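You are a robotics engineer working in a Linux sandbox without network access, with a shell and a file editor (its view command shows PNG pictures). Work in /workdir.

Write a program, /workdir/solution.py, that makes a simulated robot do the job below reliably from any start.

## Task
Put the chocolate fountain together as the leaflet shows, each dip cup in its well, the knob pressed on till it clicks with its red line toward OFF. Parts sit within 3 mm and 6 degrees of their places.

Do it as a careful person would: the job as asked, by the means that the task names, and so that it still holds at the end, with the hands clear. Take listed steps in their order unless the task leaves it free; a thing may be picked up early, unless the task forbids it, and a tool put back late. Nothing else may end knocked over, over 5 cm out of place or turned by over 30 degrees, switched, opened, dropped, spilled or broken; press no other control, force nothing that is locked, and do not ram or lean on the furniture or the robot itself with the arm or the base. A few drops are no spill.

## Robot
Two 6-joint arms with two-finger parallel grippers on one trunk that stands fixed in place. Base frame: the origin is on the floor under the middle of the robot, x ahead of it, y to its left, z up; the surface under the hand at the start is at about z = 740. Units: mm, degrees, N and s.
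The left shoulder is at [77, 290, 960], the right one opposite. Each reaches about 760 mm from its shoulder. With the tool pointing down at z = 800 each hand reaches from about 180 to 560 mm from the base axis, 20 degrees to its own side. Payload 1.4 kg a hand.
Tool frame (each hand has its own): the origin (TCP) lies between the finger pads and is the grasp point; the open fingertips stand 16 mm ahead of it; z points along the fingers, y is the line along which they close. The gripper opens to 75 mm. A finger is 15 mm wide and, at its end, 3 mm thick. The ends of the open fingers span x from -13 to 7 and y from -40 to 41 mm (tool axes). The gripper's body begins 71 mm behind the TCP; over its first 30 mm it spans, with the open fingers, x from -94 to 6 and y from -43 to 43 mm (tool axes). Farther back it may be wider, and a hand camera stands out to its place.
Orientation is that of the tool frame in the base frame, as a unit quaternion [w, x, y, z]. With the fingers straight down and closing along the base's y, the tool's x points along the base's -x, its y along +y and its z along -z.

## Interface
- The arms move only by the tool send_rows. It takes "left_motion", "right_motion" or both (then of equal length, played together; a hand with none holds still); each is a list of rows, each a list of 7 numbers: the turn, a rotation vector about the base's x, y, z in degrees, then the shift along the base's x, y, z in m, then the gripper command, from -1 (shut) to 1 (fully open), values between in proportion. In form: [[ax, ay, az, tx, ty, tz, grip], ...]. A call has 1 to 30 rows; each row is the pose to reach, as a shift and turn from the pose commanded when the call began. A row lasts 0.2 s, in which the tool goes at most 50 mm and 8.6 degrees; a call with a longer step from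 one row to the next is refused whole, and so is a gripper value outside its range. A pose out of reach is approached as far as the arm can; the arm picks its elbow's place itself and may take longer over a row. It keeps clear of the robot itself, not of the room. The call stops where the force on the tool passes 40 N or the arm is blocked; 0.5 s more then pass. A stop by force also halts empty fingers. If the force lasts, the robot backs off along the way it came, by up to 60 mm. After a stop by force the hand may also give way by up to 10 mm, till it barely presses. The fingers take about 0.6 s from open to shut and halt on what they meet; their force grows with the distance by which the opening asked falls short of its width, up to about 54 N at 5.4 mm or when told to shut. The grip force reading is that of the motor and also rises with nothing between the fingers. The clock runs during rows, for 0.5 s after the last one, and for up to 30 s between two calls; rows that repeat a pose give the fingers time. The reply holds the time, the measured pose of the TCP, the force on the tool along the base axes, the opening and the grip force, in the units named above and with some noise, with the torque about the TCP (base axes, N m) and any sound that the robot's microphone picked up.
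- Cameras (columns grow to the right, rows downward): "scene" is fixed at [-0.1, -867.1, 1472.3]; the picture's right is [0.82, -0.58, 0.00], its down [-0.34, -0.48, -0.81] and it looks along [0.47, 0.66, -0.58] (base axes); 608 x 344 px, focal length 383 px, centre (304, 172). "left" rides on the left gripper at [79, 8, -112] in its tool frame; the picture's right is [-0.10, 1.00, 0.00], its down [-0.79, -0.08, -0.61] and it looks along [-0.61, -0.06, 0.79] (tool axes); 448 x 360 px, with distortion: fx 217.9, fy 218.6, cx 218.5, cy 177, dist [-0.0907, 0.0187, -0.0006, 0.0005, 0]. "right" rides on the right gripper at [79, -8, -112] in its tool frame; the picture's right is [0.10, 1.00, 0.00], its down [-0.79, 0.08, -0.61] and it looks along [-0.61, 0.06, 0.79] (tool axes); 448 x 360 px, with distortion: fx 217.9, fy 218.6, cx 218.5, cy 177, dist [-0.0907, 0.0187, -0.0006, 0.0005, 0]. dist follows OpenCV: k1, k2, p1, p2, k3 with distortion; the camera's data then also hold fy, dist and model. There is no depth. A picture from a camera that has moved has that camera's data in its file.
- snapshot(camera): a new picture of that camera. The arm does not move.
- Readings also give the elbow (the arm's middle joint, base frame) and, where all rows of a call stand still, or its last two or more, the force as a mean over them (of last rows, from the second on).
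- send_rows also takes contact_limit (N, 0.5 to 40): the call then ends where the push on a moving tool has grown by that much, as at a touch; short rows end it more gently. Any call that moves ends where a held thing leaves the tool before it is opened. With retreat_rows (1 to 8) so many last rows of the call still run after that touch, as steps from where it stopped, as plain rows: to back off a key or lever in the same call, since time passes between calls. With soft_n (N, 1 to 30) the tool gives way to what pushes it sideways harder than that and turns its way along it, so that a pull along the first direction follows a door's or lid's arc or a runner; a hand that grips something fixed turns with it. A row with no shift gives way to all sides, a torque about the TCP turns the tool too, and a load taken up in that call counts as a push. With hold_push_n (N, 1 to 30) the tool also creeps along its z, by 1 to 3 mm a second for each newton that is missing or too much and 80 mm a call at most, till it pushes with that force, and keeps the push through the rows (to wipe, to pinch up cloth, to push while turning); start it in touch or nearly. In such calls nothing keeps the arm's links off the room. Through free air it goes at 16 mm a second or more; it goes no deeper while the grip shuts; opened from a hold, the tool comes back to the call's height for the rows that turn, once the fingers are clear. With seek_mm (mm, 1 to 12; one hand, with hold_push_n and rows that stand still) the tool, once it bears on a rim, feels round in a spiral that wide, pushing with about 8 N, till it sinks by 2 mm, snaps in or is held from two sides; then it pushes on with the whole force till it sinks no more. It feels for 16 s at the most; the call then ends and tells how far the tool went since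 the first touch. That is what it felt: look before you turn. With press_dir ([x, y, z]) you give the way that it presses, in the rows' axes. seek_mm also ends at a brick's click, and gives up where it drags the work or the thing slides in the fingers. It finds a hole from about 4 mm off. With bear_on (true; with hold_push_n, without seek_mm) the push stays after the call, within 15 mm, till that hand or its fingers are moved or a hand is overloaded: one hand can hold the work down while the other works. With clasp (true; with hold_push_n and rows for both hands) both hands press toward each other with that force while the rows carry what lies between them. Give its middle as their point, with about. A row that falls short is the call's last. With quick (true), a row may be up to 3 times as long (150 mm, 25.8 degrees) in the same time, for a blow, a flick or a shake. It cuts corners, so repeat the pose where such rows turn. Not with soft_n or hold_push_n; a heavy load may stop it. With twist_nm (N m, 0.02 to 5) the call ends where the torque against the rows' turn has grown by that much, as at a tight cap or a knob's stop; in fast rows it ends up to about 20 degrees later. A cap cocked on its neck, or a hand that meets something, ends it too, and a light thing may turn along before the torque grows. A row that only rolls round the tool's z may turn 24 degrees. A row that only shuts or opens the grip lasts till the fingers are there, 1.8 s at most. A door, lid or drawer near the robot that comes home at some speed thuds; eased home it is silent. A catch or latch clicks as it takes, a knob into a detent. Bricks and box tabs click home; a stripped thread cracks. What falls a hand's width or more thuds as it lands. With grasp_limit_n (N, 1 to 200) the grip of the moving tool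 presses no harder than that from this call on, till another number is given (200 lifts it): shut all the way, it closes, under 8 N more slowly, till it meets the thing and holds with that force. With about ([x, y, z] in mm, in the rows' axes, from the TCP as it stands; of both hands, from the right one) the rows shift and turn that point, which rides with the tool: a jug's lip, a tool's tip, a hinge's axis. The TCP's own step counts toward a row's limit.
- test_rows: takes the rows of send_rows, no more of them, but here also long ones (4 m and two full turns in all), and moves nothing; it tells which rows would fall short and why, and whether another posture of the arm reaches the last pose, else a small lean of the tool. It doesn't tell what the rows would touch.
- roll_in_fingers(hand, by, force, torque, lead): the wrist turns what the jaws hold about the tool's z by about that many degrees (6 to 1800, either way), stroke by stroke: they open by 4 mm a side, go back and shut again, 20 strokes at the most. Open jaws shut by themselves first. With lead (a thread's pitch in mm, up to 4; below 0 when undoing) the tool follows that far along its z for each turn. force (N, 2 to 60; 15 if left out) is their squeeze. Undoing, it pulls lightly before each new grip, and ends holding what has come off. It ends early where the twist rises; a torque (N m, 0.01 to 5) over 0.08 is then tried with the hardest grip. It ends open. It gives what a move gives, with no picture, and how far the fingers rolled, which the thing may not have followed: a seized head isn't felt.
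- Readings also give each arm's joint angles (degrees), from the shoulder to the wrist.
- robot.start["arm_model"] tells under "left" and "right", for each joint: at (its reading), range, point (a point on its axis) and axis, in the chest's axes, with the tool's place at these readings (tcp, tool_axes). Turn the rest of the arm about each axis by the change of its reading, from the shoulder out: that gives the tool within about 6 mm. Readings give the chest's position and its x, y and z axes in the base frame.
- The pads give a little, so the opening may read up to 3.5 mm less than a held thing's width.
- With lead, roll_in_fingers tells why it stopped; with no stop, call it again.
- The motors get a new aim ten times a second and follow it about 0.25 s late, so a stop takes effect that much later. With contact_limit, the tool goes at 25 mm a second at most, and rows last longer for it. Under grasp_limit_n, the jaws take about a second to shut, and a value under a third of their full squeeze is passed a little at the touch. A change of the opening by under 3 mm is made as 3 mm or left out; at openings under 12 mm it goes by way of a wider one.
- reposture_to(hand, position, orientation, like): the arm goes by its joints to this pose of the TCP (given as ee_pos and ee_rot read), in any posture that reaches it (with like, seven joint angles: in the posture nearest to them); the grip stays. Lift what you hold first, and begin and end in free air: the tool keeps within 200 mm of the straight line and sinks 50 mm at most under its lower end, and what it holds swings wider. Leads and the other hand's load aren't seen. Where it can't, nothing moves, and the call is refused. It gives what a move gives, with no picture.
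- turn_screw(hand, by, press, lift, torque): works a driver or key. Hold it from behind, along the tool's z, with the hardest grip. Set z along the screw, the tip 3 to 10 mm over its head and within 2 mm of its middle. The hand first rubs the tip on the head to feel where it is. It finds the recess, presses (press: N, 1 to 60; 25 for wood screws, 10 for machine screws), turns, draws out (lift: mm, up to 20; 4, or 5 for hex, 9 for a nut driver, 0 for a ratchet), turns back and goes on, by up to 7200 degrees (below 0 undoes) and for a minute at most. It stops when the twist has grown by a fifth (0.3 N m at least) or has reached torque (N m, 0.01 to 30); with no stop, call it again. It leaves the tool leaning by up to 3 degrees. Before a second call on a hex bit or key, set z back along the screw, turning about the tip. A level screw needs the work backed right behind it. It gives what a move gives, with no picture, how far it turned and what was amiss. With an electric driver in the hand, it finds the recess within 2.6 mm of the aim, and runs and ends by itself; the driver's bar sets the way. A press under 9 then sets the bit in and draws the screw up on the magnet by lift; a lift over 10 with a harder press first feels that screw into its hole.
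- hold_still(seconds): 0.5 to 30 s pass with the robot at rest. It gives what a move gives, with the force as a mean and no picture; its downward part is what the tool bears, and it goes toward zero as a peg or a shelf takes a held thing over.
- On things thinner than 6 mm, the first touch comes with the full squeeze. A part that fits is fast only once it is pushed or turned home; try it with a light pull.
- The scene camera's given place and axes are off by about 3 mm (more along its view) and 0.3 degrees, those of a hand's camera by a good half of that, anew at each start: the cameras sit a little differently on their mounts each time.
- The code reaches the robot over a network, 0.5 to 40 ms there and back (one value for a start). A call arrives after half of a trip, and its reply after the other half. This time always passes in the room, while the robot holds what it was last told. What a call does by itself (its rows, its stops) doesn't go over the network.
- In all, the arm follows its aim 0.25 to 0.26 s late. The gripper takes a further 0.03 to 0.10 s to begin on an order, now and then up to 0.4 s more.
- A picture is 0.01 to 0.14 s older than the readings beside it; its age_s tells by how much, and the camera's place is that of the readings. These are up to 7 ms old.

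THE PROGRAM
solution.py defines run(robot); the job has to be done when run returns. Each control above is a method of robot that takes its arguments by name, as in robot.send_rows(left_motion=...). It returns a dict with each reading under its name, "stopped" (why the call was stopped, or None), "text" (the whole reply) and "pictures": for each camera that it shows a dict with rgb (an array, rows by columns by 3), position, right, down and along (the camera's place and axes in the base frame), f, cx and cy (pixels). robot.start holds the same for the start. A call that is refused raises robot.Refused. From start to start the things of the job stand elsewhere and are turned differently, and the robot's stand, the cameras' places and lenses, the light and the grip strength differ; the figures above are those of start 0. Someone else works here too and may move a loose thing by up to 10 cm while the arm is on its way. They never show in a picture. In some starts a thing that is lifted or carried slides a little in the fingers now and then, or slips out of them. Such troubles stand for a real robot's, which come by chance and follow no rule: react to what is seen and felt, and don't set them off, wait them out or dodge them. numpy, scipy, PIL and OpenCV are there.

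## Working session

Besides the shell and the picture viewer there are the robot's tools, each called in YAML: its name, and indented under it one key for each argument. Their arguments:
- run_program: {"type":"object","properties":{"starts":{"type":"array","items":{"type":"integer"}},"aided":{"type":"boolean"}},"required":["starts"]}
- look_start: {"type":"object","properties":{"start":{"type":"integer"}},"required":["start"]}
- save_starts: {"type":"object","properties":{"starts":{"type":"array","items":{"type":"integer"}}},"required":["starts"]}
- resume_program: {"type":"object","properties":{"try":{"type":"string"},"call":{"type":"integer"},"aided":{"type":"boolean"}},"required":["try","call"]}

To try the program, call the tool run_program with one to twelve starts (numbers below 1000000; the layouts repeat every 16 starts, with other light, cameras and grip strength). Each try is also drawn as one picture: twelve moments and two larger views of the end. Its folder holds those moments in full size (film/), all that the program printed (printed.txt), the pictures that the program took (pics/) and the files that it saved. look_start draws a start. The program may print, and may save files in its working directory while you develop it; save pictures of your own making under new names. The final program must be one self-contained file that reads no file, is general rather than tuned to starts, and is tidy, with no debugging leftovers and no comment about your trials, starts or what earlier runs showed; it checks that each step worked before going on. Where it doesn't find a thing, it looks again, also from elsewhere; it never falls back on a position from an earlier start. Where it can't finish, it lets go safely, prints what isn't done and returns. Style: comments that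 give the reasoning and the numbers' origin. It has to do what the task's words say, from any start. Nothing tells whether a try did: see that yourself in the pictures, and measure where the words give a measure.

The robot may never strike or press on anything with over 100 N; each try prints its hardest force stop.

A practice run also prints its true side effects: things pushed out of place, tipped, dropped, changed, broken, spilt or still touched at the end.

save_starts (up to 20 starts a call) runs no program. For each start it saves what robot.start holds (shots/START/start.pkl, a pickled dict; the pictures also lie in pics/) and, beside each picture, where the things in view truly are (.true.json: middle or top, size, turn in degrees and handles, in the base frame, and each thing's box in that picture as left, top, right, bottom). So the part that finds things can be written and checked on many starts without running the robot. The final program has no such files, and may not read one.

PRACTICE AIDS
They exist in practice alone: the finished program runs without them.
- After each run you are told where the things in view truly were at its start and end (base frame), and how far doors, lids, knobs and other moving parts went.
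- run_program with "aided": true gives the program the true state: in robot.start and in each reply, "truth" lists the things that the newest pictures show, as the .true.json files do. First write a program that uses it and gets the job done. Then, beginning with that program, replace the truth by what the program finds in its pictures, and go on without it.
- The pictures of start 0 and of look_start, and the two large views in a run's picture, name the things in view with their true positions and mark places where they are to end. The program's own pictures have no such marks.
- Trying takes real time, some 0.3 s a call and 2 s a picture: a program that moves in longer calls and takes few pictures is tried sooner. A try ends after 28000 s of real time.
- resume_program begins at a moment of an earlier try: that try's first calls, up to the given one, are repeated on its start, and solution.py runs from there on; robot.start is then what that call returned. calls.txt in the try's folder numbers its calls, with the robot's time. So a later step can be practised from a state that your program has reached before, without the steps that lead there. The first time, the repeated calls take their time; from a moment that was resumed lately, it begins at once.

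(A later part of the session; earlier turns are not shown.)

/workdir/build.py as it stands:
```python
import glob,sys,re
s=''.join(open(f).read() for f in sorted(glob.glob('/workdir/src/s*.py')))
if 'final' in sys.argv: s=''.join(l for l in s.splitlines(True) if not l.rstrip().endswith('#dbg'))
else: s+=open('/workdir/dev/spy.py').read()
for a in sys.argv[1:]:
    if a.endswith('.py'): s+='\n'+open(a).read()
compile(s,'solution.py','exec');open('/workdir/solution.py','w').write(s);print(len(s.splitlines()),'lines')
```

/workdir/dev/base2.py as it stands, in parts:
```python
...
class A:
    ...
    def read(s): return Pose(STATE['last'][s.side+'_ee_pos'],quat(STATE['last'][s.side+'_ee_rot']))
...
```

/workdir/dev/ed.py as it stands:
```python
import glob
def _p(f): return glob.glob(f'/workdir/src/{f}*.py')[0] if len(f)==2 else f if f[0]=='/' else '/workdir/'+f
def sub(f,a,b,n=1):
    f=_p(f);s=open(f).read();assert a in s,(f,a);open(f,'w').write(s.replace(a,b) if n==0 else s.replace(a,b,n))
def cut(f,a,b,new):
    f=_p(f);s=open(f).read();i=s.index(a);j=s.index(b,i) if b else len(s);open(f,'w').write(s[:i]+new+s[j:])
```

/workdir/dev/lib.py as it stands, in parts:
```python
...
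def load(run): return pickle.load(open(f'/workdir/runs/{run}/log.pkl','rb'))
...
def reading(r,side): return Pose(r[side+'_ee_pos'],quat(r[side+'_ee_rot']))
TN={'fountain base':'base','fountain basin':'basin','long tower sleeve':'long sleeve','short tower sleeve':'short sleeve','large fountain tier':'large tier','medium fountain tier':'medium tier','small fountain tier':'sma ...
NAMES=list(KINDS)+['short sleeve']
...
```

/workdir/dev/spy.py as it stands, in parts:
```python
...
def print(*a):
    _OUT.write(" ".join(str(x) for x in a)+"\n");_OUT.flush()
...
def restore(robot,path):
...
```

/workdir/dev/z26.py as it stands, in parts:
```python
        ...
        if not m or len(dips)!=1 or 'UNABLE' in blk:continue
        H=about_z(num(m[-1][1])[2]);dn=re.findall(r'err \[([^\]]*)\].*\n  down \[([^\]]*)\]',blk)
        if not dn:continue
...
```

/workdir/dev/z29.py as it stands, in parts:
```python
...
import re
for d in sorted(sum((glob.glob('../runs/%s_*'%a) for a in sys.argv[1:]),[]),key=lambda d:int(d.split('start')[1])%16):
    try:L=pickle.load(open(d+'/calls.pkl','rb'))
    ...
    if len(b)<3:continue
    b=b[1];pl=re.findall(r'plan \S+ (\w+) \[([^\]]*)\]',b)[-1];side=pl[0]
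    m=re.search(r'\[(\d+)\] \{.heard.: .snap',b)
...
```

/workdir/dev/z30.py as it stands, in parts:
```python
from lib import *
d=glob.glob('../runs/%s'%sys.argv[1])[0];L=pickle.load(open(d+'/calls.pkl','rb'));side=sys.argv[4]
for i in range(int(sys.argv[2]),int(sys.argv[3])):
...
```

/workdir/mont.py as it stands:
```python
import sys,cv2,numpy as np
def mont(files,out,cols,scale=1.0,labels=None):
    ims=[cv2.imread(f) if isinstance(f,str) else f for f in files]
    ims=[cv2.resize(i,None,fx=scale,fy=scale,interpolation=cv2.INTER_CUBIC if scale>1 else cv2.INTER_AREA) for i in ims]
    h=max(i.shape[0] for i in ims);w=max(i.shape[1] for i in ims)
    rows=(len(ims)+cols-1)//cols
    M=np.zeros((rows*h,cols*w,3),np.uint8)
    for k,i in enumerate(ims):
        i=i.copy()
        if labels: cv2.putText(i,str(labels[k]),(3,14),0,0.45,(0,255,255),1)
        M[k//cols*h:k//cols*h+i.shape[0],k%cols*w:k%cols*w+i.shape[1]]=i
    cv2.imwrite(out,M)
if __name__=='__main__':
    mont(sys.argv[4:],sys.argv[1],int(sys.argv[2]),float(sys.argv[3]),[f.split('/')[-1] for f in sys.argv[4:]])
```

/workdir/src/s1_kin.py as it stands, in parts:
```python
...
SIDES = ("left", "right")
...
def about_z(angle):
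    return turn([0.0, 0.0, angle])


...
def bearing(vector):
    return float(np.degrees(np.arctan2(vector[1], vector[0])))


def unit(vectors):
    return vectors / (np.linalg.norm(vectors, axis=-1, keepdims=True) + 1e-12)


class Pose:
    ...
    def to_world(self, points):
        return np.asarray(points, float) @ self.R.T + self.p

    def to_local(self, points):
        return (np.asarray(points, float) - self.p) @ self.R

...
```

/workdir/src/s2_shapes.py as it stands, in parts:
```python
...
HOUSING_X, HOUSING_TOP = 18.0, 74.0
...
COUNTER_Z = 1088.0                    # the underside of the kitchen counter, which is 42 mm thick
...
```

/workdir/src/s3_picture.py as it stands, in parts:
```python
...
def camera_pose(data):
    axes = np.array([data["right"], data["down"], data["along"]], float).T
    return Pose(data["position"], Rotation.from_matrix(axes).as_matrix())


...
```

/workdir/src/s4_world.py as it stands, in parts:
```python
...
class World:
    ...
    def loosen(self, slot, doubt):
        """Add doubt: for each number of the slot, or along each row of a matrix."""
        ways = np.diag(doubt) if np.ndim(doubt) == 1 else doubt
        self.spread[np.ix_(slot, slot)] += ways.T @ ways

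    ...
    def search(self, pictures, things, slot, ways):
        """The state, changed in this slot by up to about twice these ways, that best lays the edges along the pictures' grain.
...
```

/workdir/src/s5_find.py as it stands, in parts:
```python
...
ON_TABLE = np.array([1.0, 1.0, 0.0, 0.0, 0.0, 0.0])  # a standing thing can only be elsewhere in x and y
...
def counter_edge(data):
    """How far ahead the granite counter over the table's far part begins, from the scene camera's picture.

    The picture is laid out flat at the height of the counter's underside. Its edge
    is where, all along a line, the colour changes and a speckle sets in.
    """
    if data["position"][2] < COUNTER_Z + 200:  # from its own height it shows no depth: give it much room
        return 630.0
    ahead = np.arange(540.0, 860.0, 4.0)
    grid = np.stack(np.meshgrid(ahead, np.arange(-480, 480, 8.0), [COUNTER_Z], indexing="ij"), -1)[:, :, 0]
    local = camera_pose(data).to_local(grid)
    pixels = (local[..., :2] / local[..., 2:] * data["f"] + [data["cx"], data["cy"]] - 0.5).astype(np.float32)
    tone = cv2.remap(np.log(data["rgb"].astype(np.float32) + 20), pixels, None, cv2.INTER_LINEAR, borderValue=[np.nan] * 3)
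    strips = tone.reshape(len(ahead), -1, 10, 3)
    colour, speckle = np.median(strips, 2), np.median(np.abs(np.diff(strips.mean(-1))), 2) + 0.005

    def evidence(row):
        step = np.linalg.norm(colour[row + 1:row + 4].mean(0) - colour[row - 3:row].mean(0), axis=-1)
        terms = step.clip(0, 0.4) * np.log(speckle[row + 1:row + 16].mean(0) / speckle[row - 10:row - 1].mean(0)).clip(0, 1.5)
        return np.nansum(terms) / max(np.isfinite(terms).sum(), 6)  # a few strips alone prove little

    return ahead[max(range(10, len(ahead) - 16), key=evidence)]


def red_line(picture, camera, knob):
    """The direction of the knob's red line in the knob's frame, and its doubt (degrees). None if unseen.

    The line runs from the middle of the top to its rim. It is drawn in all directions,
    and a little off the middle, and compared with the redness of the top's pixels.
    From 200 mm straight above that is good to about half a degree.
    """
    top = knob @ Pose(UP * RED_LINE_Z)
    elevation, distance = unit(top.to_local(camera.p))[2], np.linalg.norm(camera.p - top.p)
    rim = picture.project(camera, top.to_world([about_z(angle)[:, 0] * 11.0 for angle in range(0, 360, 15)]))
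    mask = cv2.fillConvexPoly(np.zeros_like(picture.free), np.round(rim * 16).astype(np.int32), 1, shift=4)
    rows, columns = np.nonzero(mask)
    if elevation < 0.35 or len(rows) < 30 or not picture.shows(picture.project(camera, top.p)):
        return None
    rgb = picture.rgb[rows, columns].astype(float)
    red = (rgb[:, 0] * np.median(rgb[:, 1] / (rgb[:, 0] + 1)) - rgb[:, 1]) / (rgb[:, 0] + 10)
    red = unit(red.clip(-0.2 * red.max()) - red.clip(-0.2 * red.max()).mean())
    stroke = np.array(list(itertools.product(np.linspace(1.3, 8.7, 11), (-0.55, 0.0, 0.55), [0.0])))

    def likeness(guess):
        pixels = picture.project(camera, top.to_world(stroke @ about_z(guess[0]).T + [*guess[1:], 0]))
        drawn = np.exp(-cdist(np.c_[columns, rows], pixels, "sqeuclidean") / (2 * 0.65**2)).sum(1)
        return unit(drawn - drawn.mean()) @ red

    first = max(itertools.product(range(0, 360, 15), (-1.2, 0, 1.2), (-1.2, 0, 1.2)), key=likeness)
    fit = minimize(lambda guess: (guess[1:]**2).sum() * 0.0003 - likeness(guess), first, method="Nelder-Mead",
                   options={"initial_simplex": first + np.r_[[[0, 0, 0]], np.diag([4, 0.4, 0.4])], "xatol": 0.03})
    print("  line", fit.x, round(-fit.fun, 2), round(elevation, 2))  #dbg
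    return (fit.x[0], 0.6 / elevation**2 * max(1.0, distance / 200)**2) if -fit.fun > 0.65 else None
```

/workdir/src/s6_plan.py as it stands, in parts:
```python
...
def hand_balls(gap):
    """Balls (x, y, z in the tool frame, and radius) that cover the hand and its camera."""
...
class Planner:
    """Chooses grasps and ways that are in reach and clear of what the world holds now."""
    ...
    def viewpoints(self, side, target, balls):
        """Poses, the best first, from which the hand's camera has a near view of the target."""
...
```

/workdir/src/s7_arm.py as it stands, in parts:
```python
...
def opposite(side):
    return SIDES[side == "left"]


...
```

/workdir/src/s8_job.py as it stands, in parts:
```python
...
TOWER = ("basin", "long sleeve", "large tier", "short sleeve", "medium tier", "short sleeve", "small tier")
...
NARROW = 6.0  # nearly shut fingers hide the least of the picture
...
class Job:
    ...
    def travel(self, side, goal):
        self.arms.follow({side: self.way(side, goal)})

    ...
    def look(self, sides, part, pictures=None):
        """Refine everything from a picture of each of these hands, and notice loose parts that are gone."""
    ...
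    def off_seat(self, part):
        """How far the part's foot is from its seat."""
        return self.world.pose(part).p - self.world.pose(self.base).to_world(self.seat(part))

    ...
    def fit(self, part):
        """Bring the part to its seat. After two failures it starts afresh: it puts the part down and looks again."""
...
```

```bash
cd /workdir; sed -n '/^@ 7/,$p' runs/041_start102/out.txt | grep -v "jump?\|JUMP\|settle\|sight\|direct\|local\|gap" | sed -E 's/nudge \[[^]]*\]//; s/rest \[[^]]*\]//' | awk '!/seat \[ *-?[0-9]{2,3}\./' | cut -c1-150
```

```text
@ 7 call 221
large tier 362.4
  plan 14.3 left [ 42.   -0.9 328.7] None
  #232 l0.80 base 0.94  | large  0.73/122  seat [ 2.1 -0.9 18.7] lean 1.1 | err [ 0.8 -0.5  0.7] tilt 2 
  #234 l0.78 base 0.94  | large  0.73/121  seat [ 1.1 -1.3 10.9] lean 0.6 | err [ 1.  -0.9  0.9] tilt 1 
  dip [ 0. -0.] [-1.3  0.8  8.1] [-0.1  0.2  2.1] [2.9, -1.7, -0.2]
  #238 l0.78 base 0.94  | large  0.72/121  seat [-0.3  0.   1.2] lean 0.3 | err [ 0.7 -0.7  1.2] tilt 0 
  down [ 0.3 -0.   1.2] [3.4, -2.4, 0.1]
  check 0.78 [ 0.7  0.2 -0.3] 0.3
  #241 l0.80 base 0.00  | large  0.77/137  seat [-0.4 -0.2 -0.1] lean 0.2 | err [ 0.5 -1.  -0.1] tilt 0 
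@ 8 call 241
short sleeve 390.8
  plan 21.0 right [40.6 29.7 31.8] None
  #254 r0.77 base 0.00  | short  0.85/74  seat [ 0.5 -1.  23.8] lean 0.3 | err [ 0.4 -0.6 -0.2] tilt 1 
  #256 r0.81 base 0.91  | short  0.90/74  seat [ 0.2 -0.8 12.7] lean 0.1 | err [ 1.2 -1.4 -0.3] tilt 1 
  dip [0. 0.] [-0.5  0.4 10.1] [0.2 0.  1.8] [1.9, 0.9, 0.6]
  #260 r0.83 base 1.00  | short  0.88/74  seat [ 0.1 -1.1  0.2] lean 0.1 | err [ 0.1 -0.8  0.2] tilt 1 
  down [-0.1  1.1  0.2] [4.3, 2.7, 1.5]
  check 0.87 [-0.1  1.  -0.4] 0.3
  #263 r0.89 base 0.88  | short  0.87/96  seat [ 0.4 -0.7 -0.1] lean 0.1 | err [ 0.4 -0.4 -0.1] tilt 0 
@ 9 call 263
medium tier 424.0
  plan 15.7 right [43.5  7.5 32. ] None
  #273 r0.85 base 0.00  | medium 0.76/113  seat [ 1.8  0.7 20.3] lean 0.8 | err [ 0.5 -0.9 -0.7] tilt 2 
  #275 r0.81 base 0.00  | medium 0.73/114  seat [1.5 1.1 7.9] lean 0.3 | err [ 0.4 -0.5 -0.1] tilt 1 
  #277 r0.80 base 0.00  | medium 0.76/113  seat [1.6 0.7 9.4] lean 0.2 | err [ 0.5 -1.  -0.6] tilt 1 
  #279 r0.82 base 0.00  | medium 0.77/113  seat [1.6 0.7 9.7] lean 0.4 | err [ 0.5 -1.  -0.3] tilt 1 
  dip [0. 0.] [ 0.8  0.5 11. ] [1.1 0.3 0. ] [3.9, 3.4, 2.0]
  #283 r0.80 base 0.00  | medium 0.80/113  seat [-1.1 -0.9 -0.3] lean 1.1 | err [ 1.1 -0.5 -0.3] tilt 0 
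  down [ 1.1  0.9 -0.3] [12.6, 7.1, 2.7]
  check 0.87 [ 0.6 -0.2 -0.2] 0.3
  #286 r0.87 base 0.00  | medium 0.86/139  seat [-0.4  0.1  0. ] lean 0.2 | err [1.6 0.4 0. ] tilt 0 
@ 10 call 286
short sleeve 457.3
  plan 23.2 right [45.2 31.4 32. ] None
  #300 r0.74 base 0.00  | short  0.71/72  seat [ 0.2 -2.1 21.2] lean 0.7 | err [1.1 0.2 0.2] tilt 1 
  #302 r0.78 base 0.00  | short  0.69/73  seat [ 0.6 -0.2 11.3] lean 0.6 | err [0.4 0.1 0.3] tilt 2 
  dip [0. 0.] [ 0.2 -0.2 10.2] [-0.2  1.2  3. ] [11.3, 7.0, 3.6]
  #306 r0.80 base 0.00  | short  0.77/73  seat [0.1 0.5 0.8] lean 0.2 | err [ 1.1 -0.2 -0.2] tilt 2 
  down [-0.1 -0.5  0.8] [2.9, 2.7, 1.1]
  check 0.77 [ 0.8  0.4 -0.2] 0.3
  #309 r0.86 base 0.00  | short  0.78/93  seat [-0.3 -0.1  0.1] lean 0.1 | err [ 0.7 -0.8  0.1] tilt 0 
@ 11 call 309
small tier 491.8
  plan 16.7 right [ 48.8 348.7 392.1] None
  #320 r0.88 base 0.00  | small  0.79/105  seat [ 1.3  0.9 16.1] lean 1.8 | err [0.8 0.2 0.1] tilt 2 
  #322 r0.85 base 0.00  | small  0.79/104  seat [1.4 0.9 7.5] lean 0.9 | err [ 1.1 -0.8 -0.5] tilt 1 
  #324 r0.86 base 0.00  | small  0.78/105  seat [ 0.5  0.8 10. ] lean 0.3 | err [ 0.4 -0.9 -0. ] tilt 1 
  dip [0. 0.] [-0.5 -0.3 11. ] [-0.1  0.3 -0.2] [2.3, 1.6, 1.5]
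  #328 r0.84 base 0.00  | small  0.75/105  seat [-0.5 -0.5 -0.2] lean 0.7 | err [ 0.6 -1.1 -0.2] tilt 0 
  down [ 0.4  0.5 -0.2] [3.6, 3.0, 0.9]
  check 0.87 [-0.3  0.  -0.1] 0.6
  #331 r0.89 base 0.00  | small  0.85/124  seat [ 0.2 -0.1 -0.1] lean 0.2 | err [ 1.2 -0.9 -0.1] tilt 0 
@ 12 call 331
auger 523.2
  plan 11.6 right [ 85.2 352.2 392. ] None
  #340 r0.90 base 0.00  | auger 0.90/50  seat [  0.   -1.7 224.2] lean 0.2 | err [ 1.7 -3.2 -0.3] tilt 0 
  watch 20 [ 485.5  116.1 1138.6] [ 0.4 -0.8 -0.3] [0.9 0.6 0.9]
  #343 l0.70 r0.93 base 0.00  | auger 0.74/112  seat [  0.3  -1.1 224.8] lean 0.3 | err [ 2.8 -1.5  0.3] tilt 0 
  watch 40 [ 485.3  115.6 1139.2] [ 0.4 -0.8 -0.3] [ 0.4 -0.8 -0.3]
  #346 l0.65 r0.94 base 0.00  | auger 0.70/105  seat [  2.5   0.5 224.8] lean 0.4 | err [ 3.8 -0.7  0.3] tilt 0 
  #349 l0.67 r0.92 base 0.00  | auger 0.73/117  seat [ -0.3  -0.5 211.7] lean 0.5 | err [ 2.8 -0.7  0.2] tilt 0 
  dip [0. 0.] [  0.4  -0.1 212.5] [  0.6   0.2 205. ] [4.6, 3.2, 3.7]
  sink 192.0 [0. 0.] [  0.5  -1.  191.5] 0.1 [-4.4, -0.8, -3.9]
  sink 178.5 [0. 0.] [ -0.5   0.9 179.4] 0.1 [-0.7, -0.4, -0.4]
  #355 l0.78 r0.94 base 0.00  | auger 0.76/106  seat [  2.1   0.4 179.4] lean 0.2 | err [ 4.7 -0.4 -1.1] tilt 1 
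  sink 166.4 [0. 0.] [ -1.4  -2.3 163.5] 0.5 [2.3, 2.2, 1.9]
  sink 150.5 [0. 0.] [  1.5   0.2 156.9] 0.6 [1.7, 1.4, 2.1]
  #359 l0.67 r0.84 base 0.00  | auger 0.71/108  seat [  0.1   0.4 156.8] lean 0.6 | err [ 5.   1.5 -0.7] tilt 2 
  sink 143.8 [0. 0.] [  5.9   2.8 155.5] 1.9 [-0.9, -0.6, 0.9]
  sink 146.0 [-0.6  0.6] [  4.3   3.  154.5] 1.2 [2.6, 0.3, 2.2]
  #365 l0.73 r0.87 base 0.00  | auger 0.69/106  seat [  1.6   1.9 155.8] lean 0.4 | err [ 3.9  0.9 -1.7] tilt 0 
  sink 142.8 [ 0.1 -1.2] [ -1.   -2.1 139.1] 0.6 [1.4, 2.0, 0.5]
  sink 126.1 [ 0.1 -1.2] [  1.3  -0.2 133.1] 0.7 [1.0, 1.2, 2.5]
  #369 l0.66 r0.92 base 0.00  | auger 0.72/106  seat [ -0.    0.1 132.7] lean 0.7 | err [ 5.1  1.3 -1.8] tilt 1 
  sink 119.7 [ 0.1 -1.2] [  4.5   2.  131.8] 1.7 [0.5, 0.0, 3.1]
  sink 121.2 [0.9 1.1] [  7.5   5.4 132.3] 1.7 [1.9, 1.6, 3.4]
  #375 l0.71 r0.85 base 0.00  | auger 0.68/106  seat [ -0.1  -0.3 136.7] lean 0.2 | err [ 3.  -0.7 -0.8] tilt 0 
  sink 123.7 [-1.6 -0.3] [ -0.7   0.1 126.5] 0.2 [1.8, 0.6, 0.4]
  sink 113.5 [-1.6 -0.3] [  0.6  -0.  114.7] 0.5 [1.4, 0.0, -0.1]
  #379 l0.71 r0.89 base 0.00  | auger 0.71/106  seat [ -0.9  -1.2 115.1] lean 0.6 | err [ 2.  -1.2 -1.4] tilt 0 
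  sink 102.1 [-1.6 -0.3] [  3.6   2.6 110.4] 1.3 [1.4, 0.0, 2.9]
  sink 104.0 [ 1.5 -1. ] [  2.6  -1.1 108.4] 0.4 [-0.4, -0.3, 1.5]
  #384 l0.71 r0.89 base 0.00  | auger 0.73/103  seat [ -2.3   0.7 108.5] lean 0.5 | err [ 1.4  0.6 -2. ] tilt 0 
  sink 95.5 [ 1.5 -1. ] [ 2.6  0.5 99. ] 0.4 [0.5, 0.3, 1.0]
  sink 86.0 [ 1.5 -1. ] [ 2.   0.1 89.8] 0.3 [0.1, 0.1, 0.8]
  #388 l0.73 r0.88 base 0.00  | auger 0.76/95  seat [-2.4 -0.7 89.8] lean 0.5 | err [ 1.2 -0.6 -1.7] tilt 0 
  sink 76.8 [ 1.5 -1. ] [ 2.7 -0.5 78.6] 0.5 [5.7, 4.3, 0.5]
  sink 65.6 [ 1.5 -1. ] [ 2.2  0.1 67. ] 0.5 [-0.5, -1.1, 1.4]
  #392 l0.77 r0.93 base 0.00  | auger 0.86/85  seat [-2.  -0.6 67.5] lean 0.5 | err [ 1.6 -0.6 -1. ] tilt 0 
  sink 54.5 [ 1.5 -1. ] [ 2.2 -0.7 56.4] 0.3 [0.2, 0.3, 0.7]
  sink 43.4 [ 1.5 -1. ] [ 2.5 -0.6 46.3] 0.3 [-0.6, 0.1, 0.9]
  #396 l0.76 r0.91 base 0.00  | auger 0.83/64  seat [-2.  -1.1 45.6] lean 0.4 | err [ 1.2 -1.1 -1.9] tilt 0 
  sink 32.6 [ 1.5 -1. ] [ 2.1  0.  34.7] 0.3 [-3.4, -1.3, 2.7]
  sink 21.7 [ 1.5 -1. ] [ 2.2  0.2 24.2] 0.4 [-0.2, 0.2, 1.2]
  #400 l0.81 r0.62 base 0.00  | auger 0.90/36  seat [-2.2 -1.2 24.6] lean 0.4 | err [ 1.2 -1.2 -1.9] tilt 0 
  sink 11.6 [ 1.5 -1. ] [ 2.3  0.1 15.3] 0.5 [-1.0, 0.2, 0.5]
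  sink 2.3 [ 1.5 -1. ] [1.6 1.  4.6] 0.4 [1.1, 0.1, 1.6]
  #404 l0.80 r0.68 base 0.00  | auger 0.92/9  seat [-2.2 -0.5  4.3] lean 0.4 | err [ 1.2 -0.6 -2.2] tilt 0 
  sink -4 [ 1.5 -1. ] [ 2.4  0.8 -1.1] 0.5 [0.0, 0.0, 0.9]
  #408 r0.76 base 0.00  | auger 0.88/15  seat [ 0. -0.  0.] lean 0.0 | err [ 2.  -0.7  0.5] tilt 0 
@ 13 call 408
crown 600.9
  plan 14.2 right [ 53.5  58.3 392. ] None
  #422 r0.79 base 0.00  | crown 0.76/81  seat [ 0.8 -0.5 35.5] lean 0.4 | err [2.8 0.9 0.5] tilt 2 
  #424 r0.82 base 0.00  | crown 0.87/81  seat [ 0.4 -0.6 27.7] lean 0.1 | err [3.4 0.7 0.7] tilt 2 
  dip [0. 0.] [-0.7  0.4 23.6] [ 0.6 -0.8 12.5] [3.8, 2.7, 2.7]
  #428 r0.79 base 0.00  | crown 0.82/74  seat [1.5 1.3 1.3] lean 0.5 | err [4.6 1.6 0.3] tilt 2 
  down [-1.4 -1.3  1.3] [1.7, 1.5, 1.6]
  check 0.9 [1.1 0.6 0.1] 0.5
  #431 r0.87 base 0.00  | crown 0.89/108  seat [-0.4 -0.3  0.3] lean 0.3 | err [ 3.5 -0.1  0.3] tilt 0 
```

```bash
cd /workdir/dev; export OMP_NUM_THREADS=1 OPENBLAS_NUM_THREADS=1; cat > z31.py <<'EOF'
from lib import *
import re
np.set_printoptions(precision=1,suppress=True,linewidth=220)
def vec(s):return np.array([float(x) for x in s.split()])
A=[]
for d in sorted(sum((glob.glob('../runs/%s_*'%a) for a in sys.argv[1:]),[])):
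    t=open(d+'/out.txt').read();b=re.split(r'^@ ',t,flags=re.M)
    if len(b)<15:continue
    L=pickle.load(open(d+'/calls.pkl','rb'));B=[x for c in L for x in c[2].get('truth') or [] if x['name']=='fountain base'][-1]
    pl=re.findall(r'plan \S+ (\w+) \[([^\]]*)\]',b[13])[-1];h=vec(pl[1])[2]
    R=(about_z(-h)@about_z(B['yaw']+90))[:2,:2]   # base -> heading frame
    errs=lambda s:[R@-vec(e)[:2] for e in re.findall(r'err \[([^\]]*)\]',s)]   # truth - estimate
    top=errs(b[12])[-1];a=b[13];i=a.index('  dip');e0=errs(a[:i])[-1];es=errs(a[i:]);cr=errs(b[14])[-1]
    catches=len(set(re.findall(r'sink \S+ (\[[^\]]*\])',a)))-1
    print(d[-11:],pl[0][0],'top',top,'auger at entry',e0-top,'mid',np.mean(es[:3],0)-top,'late',np.mean(es[-4:-1],0),'catches',catches,'crown',cr)
    A.append(np.r_[top,e0-top,np.mean(es[:3],0)-top,np.mean(es[-4:-1],0),cr])
print(np.mean(A,0));print(np.std(A,0))
EOF
python3 z31.py 036 037 041; python3 - <<'EOF'
import sys;sys.path.insert(0,'/workdir')
from mont import mont
from PIL import Image
import numpy as np,glob
ims=[np.array(Image.open(glob.glob(f'/workdir/runs/{r}/pics/000_scene.png')[0]).convert('RGB')) for r in('041_start93','037_start77')]
mont(ims,'/workdir/v/a.png',2,1.3,['93','77'])
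EOF
```

```text
036_start66 r top [ 0.4 -2.1] auger at entry [-0.7  0.8] mid [-0.3  1.4] late [ 0.2 -0.8] catches 0 crown [-1.9 -1.3]
036_start67 r top [ 0.7 -1.6] auger at entry [1.  0.8] mid [1.1 1.7] late [ 1.  -0.3] catches 1 crown [ 0.4 -0.1]
036_start69 r top [ 1.8 -0.1] auger at entry [ 0.3 -1.7] mid [ 0.1 -0.3] late [ 2.8 -0.4] catches 0 crown [ 0.3 -0.5]
036_start70 r top [ 1.  -0.1] auger at entry [-4.1 -1.5] mid [-4.7 -1.5] late [-1.  -1.3] catches 0 crown [-2.2 -0.9]
036_start72 l top [0.7 0.9] auger at entry [ 1.3 -1.4] mid [ 0.8 -0.9] late [1.1 0.8] catches 0 crown [1.2 1.3]
036_start73 r top [1.4 0.8] auger at entry [-0.  -0.8] mid [-0.4 -1. ] late [1.1 0. ] catches 0 crown [ 0.6 -0.6]
036_start74 r top [ 0.9 -0.8] auger at entry [-1.6  1.7] mid [-1.   1.8] late [-0.5 -0.1] catches 0 crown [-1.1 -0.8]
036_start76 r top [ 1.6 -0.4] auger at entry [-4.5  0.3] mid [-4.8 -0.7] late [-7.5 -1.6] catches 1 crown [-2.3 -1.6]
037_start38 r top [ 1.2 -0.1] auger at entry [-2.2 -1.3] mid [-2.1 -0. ] late [0.5 0. ] catches 0 crown [ 1.9 -0.1]
037_start70 r top [ 2.  -0.8] auger at entry [-3.2 -1.3] mid [-2.2 -0.8] late [ 0.6 -0.6] catches 0 crown [-0.7 -0.5]
037_start77 r top [ 0.8 -0.9] auger at entry [ 0.3 -0.9] mid [ 0.7 -0. ] late [ 1.7 -0.2] catches 0 crown [ 1.5 -0.5]
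037_start78 r top [ 0.2 -0.8] auger at entry [ 0.6 -1.1] mid [1.  0.1] late [ 0.4 -1. ] catches 0 crown [-0.  -1.4]
037_start79 r top [1.2 0. ] auger at entry [ 0.1 -2.4] mid [ 0.3 -0.7] late [ 1.2 -0.6] catches 0 crown [ 0.2 -1.2]
037_start80 r top [ 0.8 -0.4] auger at entry [-0.9 -1.5] mid [-0.8 -0.8] late [ 0.7 -0.7] catches 0 crown [-0.8 -0.8]
037_start81 r top [-0.1 -1.2] auger at entry [-0.3 -0.1] mid [0.4 0.6] late [-0.9 -0.6] catches 1 crown [-1.6 -0.6]
037_start86 r top [ 1.2 -0.6] auger at entry [-3.  1.] mid [-3.8 -0.3] late [ 0.  -0.5] catches 0 crown [-0.8 -0.3]
41_start102 r top [ 0.6 -1.4] auger at entry [ 1.5 -0.7] mid [ 3.7 -0.4] late [ 0.5 -1.4] catches 5 crown [ 2.9 -1.9]
041_start82 r top [-0.3 -1.3] auger at entry [1.7 3. ] mid [0.7 1.8] late [0.3 0.4] catches 1 crown [1.2 0.3]
041_start83 r top [2.1 0.8] auger at entry [1.1 1. ] mid [0.1 0.2] late [1.3 0.6] catches 0 crown [0.5 0.9]
041_start84 r top [ 1.7 -1.2] auger at entry [0.2 1.1] mid [-0.1  0.9] late [-0.3 -0.9] catches 0 crown [ 0.1 -0.6]
041_start85 r top [2.1 0.1] auger at entry [-0.9 -1.4] mid [-0.3 -1.2] late [ 1.8 -0.6] catches 0 crown [0.4 0. ]
041_start87 r top [ 0.3 -0.6] auger at entry [-0.9  0.4] mid [-0.1  1.2] late [-1.6 -0.9] catches 1 crown [ 0.1 -1.4]
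041_start88 l top [1.5 2.3] auger at entry [ 1.2 -2.3] mid [ 1.3 -2.2] late [-1.4  1. ] catches 1 crown [0.1 0.2]
041_start89 r top [ 0.9 -0.3] auger at entry [0.6 0.8] mid [0.5 0.9] late [ 1.4 -0.3] catches 0 crown [ 1.3 -1.3]
041_start90 r top [ 0.7 -0.7] auger at entry [-2.3  0.2] mid [-1.3  1.8] late [-0.1 -0.3] catches 0 crown [-1.3  0.1]
041_start92 r top [ 0.6 -0.7] auger at entry [-2.2  0.3] mid [-2.4 -1.6] late [-3.9 -1.8] catches 0 crown [-0.9 -1.1]
041_start93 r top [ 0.1 -0.8] auger at entry [1.5 1.5] mid [1.1 1.9] late [-0.2  0.2] catches 0 crown [-0.1  0.3]
041_start94 r top [ 2.3 -1.2] auger at entry [-0.9 -0.5] mid [ 0.2 -0.2] late [ 2. -2.] catches 0 crown [ 0.5 -0.6]
[ 1.  -0.5 -0.6 -0.2 -0.4  0.1  0.  -0.5 -0.  -0.5]
[0.7 0.9 1.7 1.3 1.8 1.2 2.  0.7 1.2 0.7]
```

View /workdir/v/a.png

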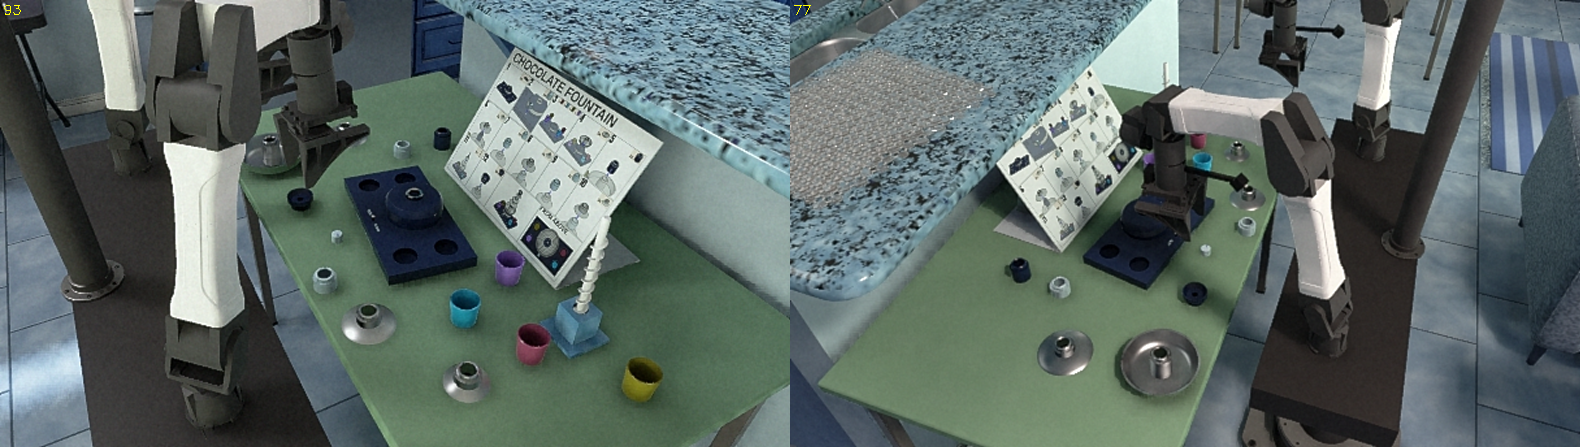

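```bash
cd /workdir/dev; export OMP_NUM_THREADS=1 OPENBLAS_NUM_THREADS=1; cat > z32.py <<'EOF'
from lib import *
from PIL import Image
import collections,os
D={}
for f in sorted(glob.glob('../runs/*_start*/pics/000_scene.png')+glob.glob('../shots/*/pics/000_scene.png')+glob.glob('../shots/*/000_scene.png')):
    import re
    k=int((re.search(r'_start(\d+)',f) or re.search(r'shots/(\d+)',f)).group(1))
    j=f[:-4]+'.json'
    if k in D or not os.path.exists(j):continue
    d=json.load(open(j));d['rgb']=np.array(Image.open(f).convert('RGB'));D[k]=d
pickle.dump(D,open('scenes.pkl','wb'))
for l in range(16):
    print(l,' '.join('%d:%.0f(%d,%d,%d)'%(k,counter_edge(d),*np.array(d['position'])/100) for k,d in sorted(D.items()) if k%16==l))
EOF
python3 z32.py
```

```text
0 0:696(0,-8,14) 16:708(-5,8,21) 32:704(0,-5,17) 48:716(1,-8,15) 64:676(-4,8,22) 80:704(0,10,17)
1 1:692(-5,10,20) 17:684(-5,9,21) 33:700(0,-4,17) 49:696(-5,9,21) 65:630(0,9,12) 81:704(-2,6,19)
2 2:744(1,8,14) 18:744(0,11,15) 34:744(0,-6,20) 50:732(-1,13,18) 66:752(0,-4,17) 82:740(1,-7,19)
3 3:692(0,-4,17) 19:696(0,7,14) 35:688(1,1,19) 51:700(-8,13,23) 67:700(1,-7,15) 83:704(-2,-10,22)
4 4:688(0,11,21) 20:692(0,11,16) 36:700(1,8,14) 52:692(1,0,19) 68:688(-2,12,20) 84:688(0,2,18)
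5 5:644(0,-7,16) 21:696(-2,14,14) 37:692(0,9,23) 53:688(0,-2,18) 69:684(1,6,20) 85:692(-2,17,21)
6 6:740(1,-6,16) 22:740(2,-6,17) 38:744(2,-5,17) 54:740(3,-6,16) 70:740(2,-12,15) 86:760(-5,8,21) 102:748(-3,8,22)
7 7:692(-1,10,22) 23:688(-2,14,18) 39:688(-1,10,22) 55:712(1,8,14) 71:692(-3,-10,21) 87:688(1,8,15)
8 8:688(2,-6,16) 24:692(2,-6,16) 40:688(2,-5,17) 56:696(2,-6,16) 72:688(2,-5,17) 88:692(2,-6,17)
9 9:676(-3,5,23) 25:684(2,-6,17) 41:692(1,0,18) 57:692(2,-11,17) 73:684(2,-6,16) 89:692(-7,7,18)
10 10:688(2,-5,17) 26:688(-1,-16,23) 42:700(2,-6,16) 58:676(-5,8,21) 74:692(2,-7,15) 90:704(0,4,17)
11 11:636(1,8,14) 27:632(-1,9,23) 43:644(0,0,18) 59:636(-2,9,22) 75:612(0,7,14) 91:644(0,10,17) 107:640(0,7,15) 123:636(1,8,14)
12 12:700(1,5,16) 28:696(-1,-10,17) 44:692(2,7,14) 60:696(0,-10,18) 76:684(1,4,17) 92:688(-1,7,18)
13 13:692(1,10,16) 29:688(1,7,19) 45:700(1,2,18) 61:630(2,9,11) 77:696(0,10,17) 93:744(0,-7,14)
14 14:700(-2,11,20) 30:692(0,7,19) 46:692(0,7,19) 62:692(2,8,14) 78:692(1,0,19) 94:700(1,5,16)
15 15:704(0,-11,18) 31:688(-4,-14,18) 47:708(-3,-10,17) 63:700(0,3,17) 79:688(0,7,23)
```

```bash
cd /workdir/dev; export OMP_NUM_THREADS=1 OPENBLAS_NUM_THREADS=1; cat > z33.py <<'EOF'
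from lib import *
D=pickle.load(open('scenes.pkl','rb'));o=[]
K=[int(a) for a in sys.argv[1:]]
for k in K:
    data=D[k];ahead=np.arange(540.0,860.0,1.0)
    grid=np.stack(np.meshgrid(ahead,np.arange(-480,480,2.0),[COUNTER_Z],indexing="ij"),-1)[:,:,0]
    local=camera_pose(data).to_local(grid)
    pixels=(local[...,:2]/local[...,2:]*data["f"]+[data["cx"],data["cy"]]-0.5).astype(np.float32)
    im=cv2.remap(data['rgb'],pixels,None,cv2.INTER_LINEAR)
    im[int(counter_edge(data)-540),::3]=(255,0,0);o.append(np.ascontiguousarray(im[::-1,::-1,::-1]))
mont(o,'../v/a.png',3,1,K)
EOF
python3 z33.py 93 77 5 48 86 75; cd ..; python3 - <<'EOF'
import pickle,glob,re
seen={}
for d in sorted(glob.glob('/workdir/runs/0[34]*_start*/calls.pkl')):
    k=int(re.search(r'start(\d+)',d).group(1))%16
    if k in seen:continue
    L=pickle.load(open(d,'rb'))
    for c in L[:30]:
        for t in c[2].get('truth') or []:
            if t['name']=='fountain leaflet':seen[k]=(t['centre'],t['yaw'])
for k in sorted(seen):print(k,seen[k])
EOF
```

```text
0 ([729.0, 72.0, 873.0], -90.0)
1 ([775.0, 44.0, 873.0], -84.0)
2 ([815.0, -10.0, 873.0], -90.0)
3 ([740.0, 10.0, 873.0], -92.0)
4 ([752.0, -15.0, 873.0], -95.0)
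5 ([746.0, -24.0, 873.0], -96.0)
6 ([795.0, -45.0, 873.0], -85.0)
7 ([745.0, -29.0, 873.0], -90.0)
8 ([773.0, 25.0, 873.0], -83.0)
9 ([749.0, -59.0, 873.0], -82.0)
10 ([775.0, 19.0, 873.0], -84.0)
11 ([718.0, 36.0, 873.0], -92.0)
12 ([766.0, -148.0, 873.0], -95.0)
13 ([761.0, -52.0, 873.0], -94.0)
14 ([753.0, -151.0, 873.0], -95.0)
15 ([762.0, -281.0, 873.0], -93.0)
```

View /workdir/v/a.png

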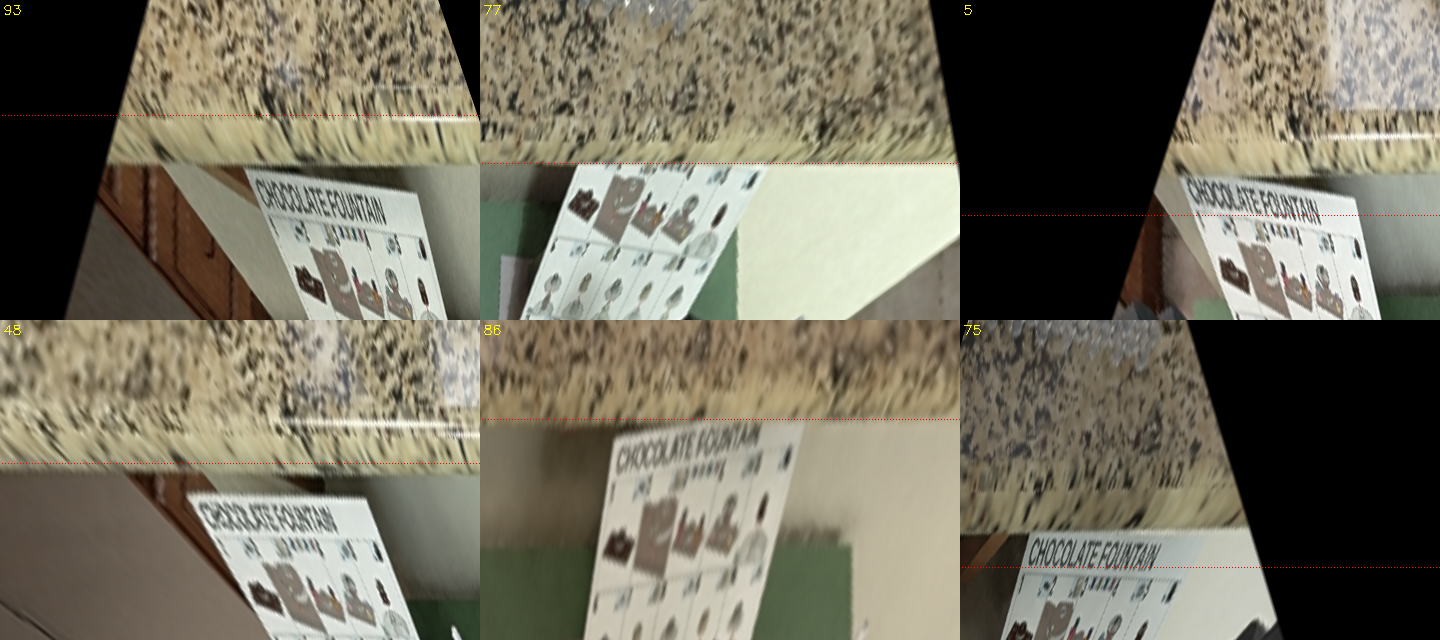

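```bash
cd /workdir/dev; export OMP_NUM_THREADS=1 OPENBLAS_NUM_THREADS=1; cat > z34.py <<'EOF'
from lib import *
import warnings;warnings.simplefilter('ignore')
D=pickle.load(open('scenes.pkl','rb'))
TR={l:692 for l in range(16)};TR.update({2:742,6:742,11:640,0:700})
ahead=np.arange(540.0,900.0,4.0)
def prep(data):
    grid=np.stack(np.meshgrid(ahead,np.arange(-480,480,8.0),[COUNTER_Z],indexing="ij"),-1)[:,:,0]
    local=camera_pose(data).to_local(grid)
    pixels=(local[...,:2]/local[...,2:]*data["f"]+[data["cx"],data["cy"]]-0.5).astype(np.float32)
    tone=cv2.remap(np.log(data["rgb"].astype(np.float32)+20),pixels,None,cv2.INTER_LINEAR,borderValue=[np.nan]*3)
    strips=tone.reshape(len(ahead),-1,10,3)
    return np.median(strips,2),np.median(np.abs(np.diff(strips.mean(-1))),2)+0.005
P={k:prep(d) for k,d in D.items() if d['position'][2]>COUNTER_Z+200}
def est(k,after,before,clip,off,cw,share):
    colour,speckle=P[k]
    def ev(row):
        d=colour[row+1:row+4].mean(0)-colour[row-3:row].mean(0)
        step=np.sqrt((d**2).sum(-1)+cw**2*((d-d.mean(-1,keepdims=True))**2).sum(-1))
        terms=step.clip(0,clip)*(np.log(speckle[row+1:row+after].mean(0)/speckle[row-before:row-1].mean(0))+off).clip(0,1.5)
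        return np.nansum(terms)/max(np.isfinite(terms).sum(),6)
    rows=np.arange(10,len(ahead)-26);e=np.array([ev(r) for r in rows])
    return ahead[rows[np.argmax(e>=share*e.max())]]
res=[]
for a in itertools.product((16,25),(10,),(0.4,0.6,0.9),(0,0.4,0.8),(0,2,4),(1,0.8)):
    e=np.array([est(k,*a)-TR[k%16] for k in P]);res.append((np.maximum(e-12,0).sum()*3+np.maximum(-e-20,0).sum(),a,e.max(),e.min(),(e>15).sum(),(e<-25).sum()))
print(len(P))
for r in sorted(res)[:14]:print(r)
print([r for r in res if r[1]==(16,10,0.4,0,0,1)])
EOF
python3 z34.py
```

```text
96
(np.float64(38.0), (16, 10, 0.9, 0.8, 4, 0.8), np.float64(16.0), np.float64(-36.0), np.int64(1), np.int64(1))
(np.float64(46.0), (25, 10, 0.9, 0.8, 4, 0.8), np.float64(16.0), np.float64(-36.0), np.int64(1), np.int64(2))
(np.float64(50.0), (16, 10, 0.9, 0.4, 4, 0.8), np.float64(16.0), np.float64(-36.0), np.int64(1), np.int64(2))
(np.float64(50.0), (25, 10, 0.6, 0, 2, 1), np.float64(18.0), np.float64(-28.0), np.int64(3), np.int64(1))
(np.float64(54.0), (16, 10, 0.9, 0, 4, 1), np.float64(20.0), np.float64(-20.0), np.int64(3), np.int64(0))
(np.float64(54.0), (16, 10, 0.9, 0.4, 2, 1), np.float64(20.0), np.float64(-20.0), np.int64(3), np.int64(0))
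(np.float64(54.0), (16, 10, 0.9, 0.4, 4, 1), np.float64(20.0), np.float64(-20.0), np.int64(3), np.int64(0))
(np.float64(58.0), (16, 10, 0.6, 0, 4, 0.8), np.float64(14.0), np.float64(-36.0), np.int64(0), np.int64(4))
(np.float64(60.0), (16, 10, 0.6, 0.8, 4, 0.8), np.float64(14.0), np.float64(-42.0), np.int64(0), np.int64(3))
(np.float64(62.0), (16, 10, 0.6, 0, 4, 1), np.float64(18.0), np.float64(-28.0), np.int64(4), np.int64(1))
(np.float64(62.0), (16, 10, 0.9, 0, 2, 1), np.float64(20.0), np.float64(-28.0), np.int64(3), np.int64(1))
(np.float64(62.0), (16, 10, 0.9, 0, 4, 0.8), np.float64(16.0), np.float64(-36.0), np.int64(1), np.int64(3))
(np.float64(62.0), (25, 10, 0.9, 0, 2, 1), np.float64(20.0), np.float64(-28.0), np.int64(3), np.int64(1))
(np.float64(62.0), (25, 10, 0.9, 0, 4, 1), np.float64(20.0), np.float64(-28.0), np.int64(3), np.int64(1))
[(np.float64(226.0), (16, 10, 0.4, 0, 0, 1), np.float64(52.0), np.float64(-48.0), np.int64(5), np.int64(2))]
```

```bash
cd /workdir/dev; cat > /tmp/e5.py <<'EOF'
from ed import *
sub('s5','''    The picture is laid out flat at the height of the counter's underside. Its edge
    is where, all along a line, the colour changes and a speckle sets in.
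''','''    The picture is laid out flat at the height of the counter's underside. Its edge is where, all
    along a line, the colour changes and a speckle sets in; of lines nearly as good, the nearest is safest.
''')
cut('s5','''    colour, speckle = np.median(strips, 2)''','''

def red_line''','''    colour, speckle = np.median(strips, 2), np.median(np.abs(np.diff(strips.mean(-1))), 2) + 0.005
    colour = 4 * colour - 3 * colour.mean(-1, keepdims=True)  # its own upper edge differs in brightness only

    def evidence(row):
        step = np.linalg.norm(colour[row + 1:row + 4].mean(0) - colour[row - 3:row].mean(0), axis=-1)
        onset = np.log(1.5 * speckle[row + 1:row + 16].mean(0) / speckle[row - 10:row - 1].mean(0))
        terms = step.clip(0, 0.9) * onset.clip(0, 1.5)
        return np.nansum(terms) / max(np.isfinite(terms).sum(), 6)  # a few strips alone prove little

    scores = np.array([evidence(row) for row in range(10, len(ahead) - 16)])
    return ahead[10 + np.argmax(scores >= 0.85 * scores.max())]
''')
EOF
PYTHONPATH=. python3 /tmp/e5.py; export OMP_NUM_THREADS=1; python3 z32.py | sed -E 's/\([^)]*\)//g'
cat > e14.py <<'EOF'
def _find(robot):
    import glob
    p=np.r_[robot.start['left_ee_pos'],robot.start['right_ee_pos']]
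    def far(f):
        d=pickle.load(open(f,'rb'));L=pickle.load(open(os.path.dirname(f)+'/calls.pkl','rb'))
        if len(L)<200:return 1e9
        r=[c for c in L[:d['call']+1] if 'left_ee_pos' in c[2]][-1][2]
        return np.linalg.norm(np.r_[r['left_ee_pos'],r['right_ee_pos']]-p)
    return os.path.dirname(min(glob.glob('/workdir/runs/036_start*/ck13.pkl')+glob.glob('/workdir/runs/037_start*/ck13.pkl')+glob.glob('/workdir/runs/041_start*/ck13.pkl'),key=far))
def _run(robot):
    global VIEW_SPOTS
    d=_find(robot);print(d)
    job=restore(robot,d+'/ck13.pkl');w=job.world
    job.fit(job.parts[13])
    VIEW_SPOTS=np.array([(-47,150,137),(-47,-150,137)])
    tower=[p for p in job.parts if p.name in TOWER+('crown','auger')]
    for i,p in enumerate(tower):w.loosen(p.slot,0.5*i*ON_TABLE)
    target=w.pose(job.base).to_world([HOUSING_X,0,130])
    for slope in (0.3,0.5,0.7):
        for side in SIDES:
            job.arms.opening[side]=NARROW
            pl=Planner(w,(),opposite(side));offers=[]
            for cost,pose in pl.viewpoints(side,target,hand_balls(NARROW)):
                sight=unit(target-(pose@w.mounts[side]).p)
                offers.append((cost+100*abs(sight[2]+slope)+abs(abs(bearing(sight))-45)/2,pose,sight))
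            for cost,pose,sight in sorted(offers,key=lambda o:o[0])[:10]:
                try:job.travel(side,pose);print('VIEW',side,round(cost),pose.p,sight);break
                except Unable:continue
        job.look(SIDES,job.parts[13])
        print('OFF',[job.off_seat(p)[:2] for p in tower])
EOF
cd ..; python3 build.py dev/e14.py; grep -h "^@ 13" runs/041_start102/out.txt runs/036_start76/out.txt runs/041_start88/out.txt runs/037_start77/out.txt
```

```text
0 0:692 16:708 32:696 48:708 64:676 80:704
1 1:692 17:680 33:696 49:692 65:630 81:704
2 2:744 18:740 34:744 50:732 66:748 82:736
3 3:688 19:692 35:688 51:700 67:692 83:708
4 4:684 20:696 36:692 52:692 68:688 84:684
5 5:684 21:692 37:688 53:684 69:684 85:696
6 6:736 22:740 38:740 54:736 70:732 86:756 102:744
7 7:684 23:688 39:684 55:700 71:676 87:656
8 8:688 24:688 40:688 56:692 72:688 88:688
9 9:676 25:684 41:688 57:688 73:676 89:688
10 10:688 26:680 42:696 58:676 74:688 90:700
11 11:636 27:628 43:640 59:636 75:612 91:640 107:640 123:636
12 12:700 28:696 44:696 60:696 76:688 92:688
13 13:688 29:684 45:700 61:630 77:692 93:700
14 14:696 30:688 46:692 62:692 78:692 94:696
15 15:708 31:684 47:700 63:700 79:684
2208 lines
@ 13 call 408
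@ 13 call 390
@ 13 call 423
@ 13 call 456
```

resume_program:
  try: "041_start102"
  call: 408
  aided: true

```text
start 102: the program ran to its end; ended at 660 s after 36 calls; force stops 0; side effects: none; picture: runs/042_start102/film.png
truly, at the start (base frame, mm): fountain base middle [563.0, -4.0, 777.0], turned 91.0 degrees; fountain basin middle [493.0, 361.0, 769.0], turned 122.0 degrees; long tower sleeve middle [490.0, 210.0, 762.0], turned -94.0 degrees; large fountain tier middle [680.0, 279.0, 756.0], turned -180.0 degrees; short tower sleeve middle [424.0, 181.0, 755.0], turned 13.0 degrees; medium fountain tier middle [420.0, -258.0, 756.0], turned -90.0 degrees; short tower sleeve middle [424.0, -98.0, 755.0], turned 85.0 degrees; small fountain tier middle [461.0, -388.0, 756.0], turned -179.0 degrees; fountain auger middle [651.0, -392.0, 864.0], turned -88.0 degrees; fountain crown middle [349.0, 159.0, 753.0], turned -107.0 degrees; pink dip cup middle [561.0, -387.0, 763.0], turned -82.0 degrees; teal dip cup middle [456.0, -505.0, 763.0], turned -2.0 degrees; yellow dip cup middle [522.0, -267.0, 763.0], turned -126.0 degrees; purple dip cup middle [618.0, -229.0, 763.0], turned 104.0 degrees; control knob middle [389.0, -154.0, 749.0], turned -4.0 degrees; auger holder middle [651.0, -392.0, 770.0], turned -88.0 degrees
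truly, at the end (base frame, mm): fountain base middle [563.0, -4.0, 777.0], turned 91.0 degrees; fountain basin middle [546.0, -4.0, 835.0], turned 81.0 degrees; long tower sleeve middle [546.0, -4.0, 878.0], turned -115.0 degrees; large fountain tier middle [546.0, -4.0, 908.0], turned 150.0 degrees; short tower sleeve middle [547.0, -4.0, 977.0], turned 13.0 degrees; medium fountain tier middle [547.0, -4.0, 954.0], turned -67.0 degrees; short tower sleeve middle [547.0, -4.0, 931.0], turned 88.0 degrees; small fountain tier middle [546.0, -5.0, 1000.0], turned -136.0 degrees; fountain auger middle [547.0, -5.0, 922.0], turned -45.0 degrees; fountain crown middle [546.0, -5.0, 1021.0], turned -134.0 degrees; pink dip cup middle [605.0, -121.0, 775.0], turned -54.0 degrees; teal dip cup middle [526.0, -122.0, 775.0], turned 46.0 degrees; yellow dip cup middle [601.0, 115.0, 775.0], turned -108.0 degrees; purple dip cup middle [521.0, 114.0, 775.0], turned 126.0 degrees; auger holder middle [648.0, -392.0, 770.0], turned -88.0 degrees; fountain leaflet middle [795.0, -45.0, 873.0], turned -85.0 degrees
```

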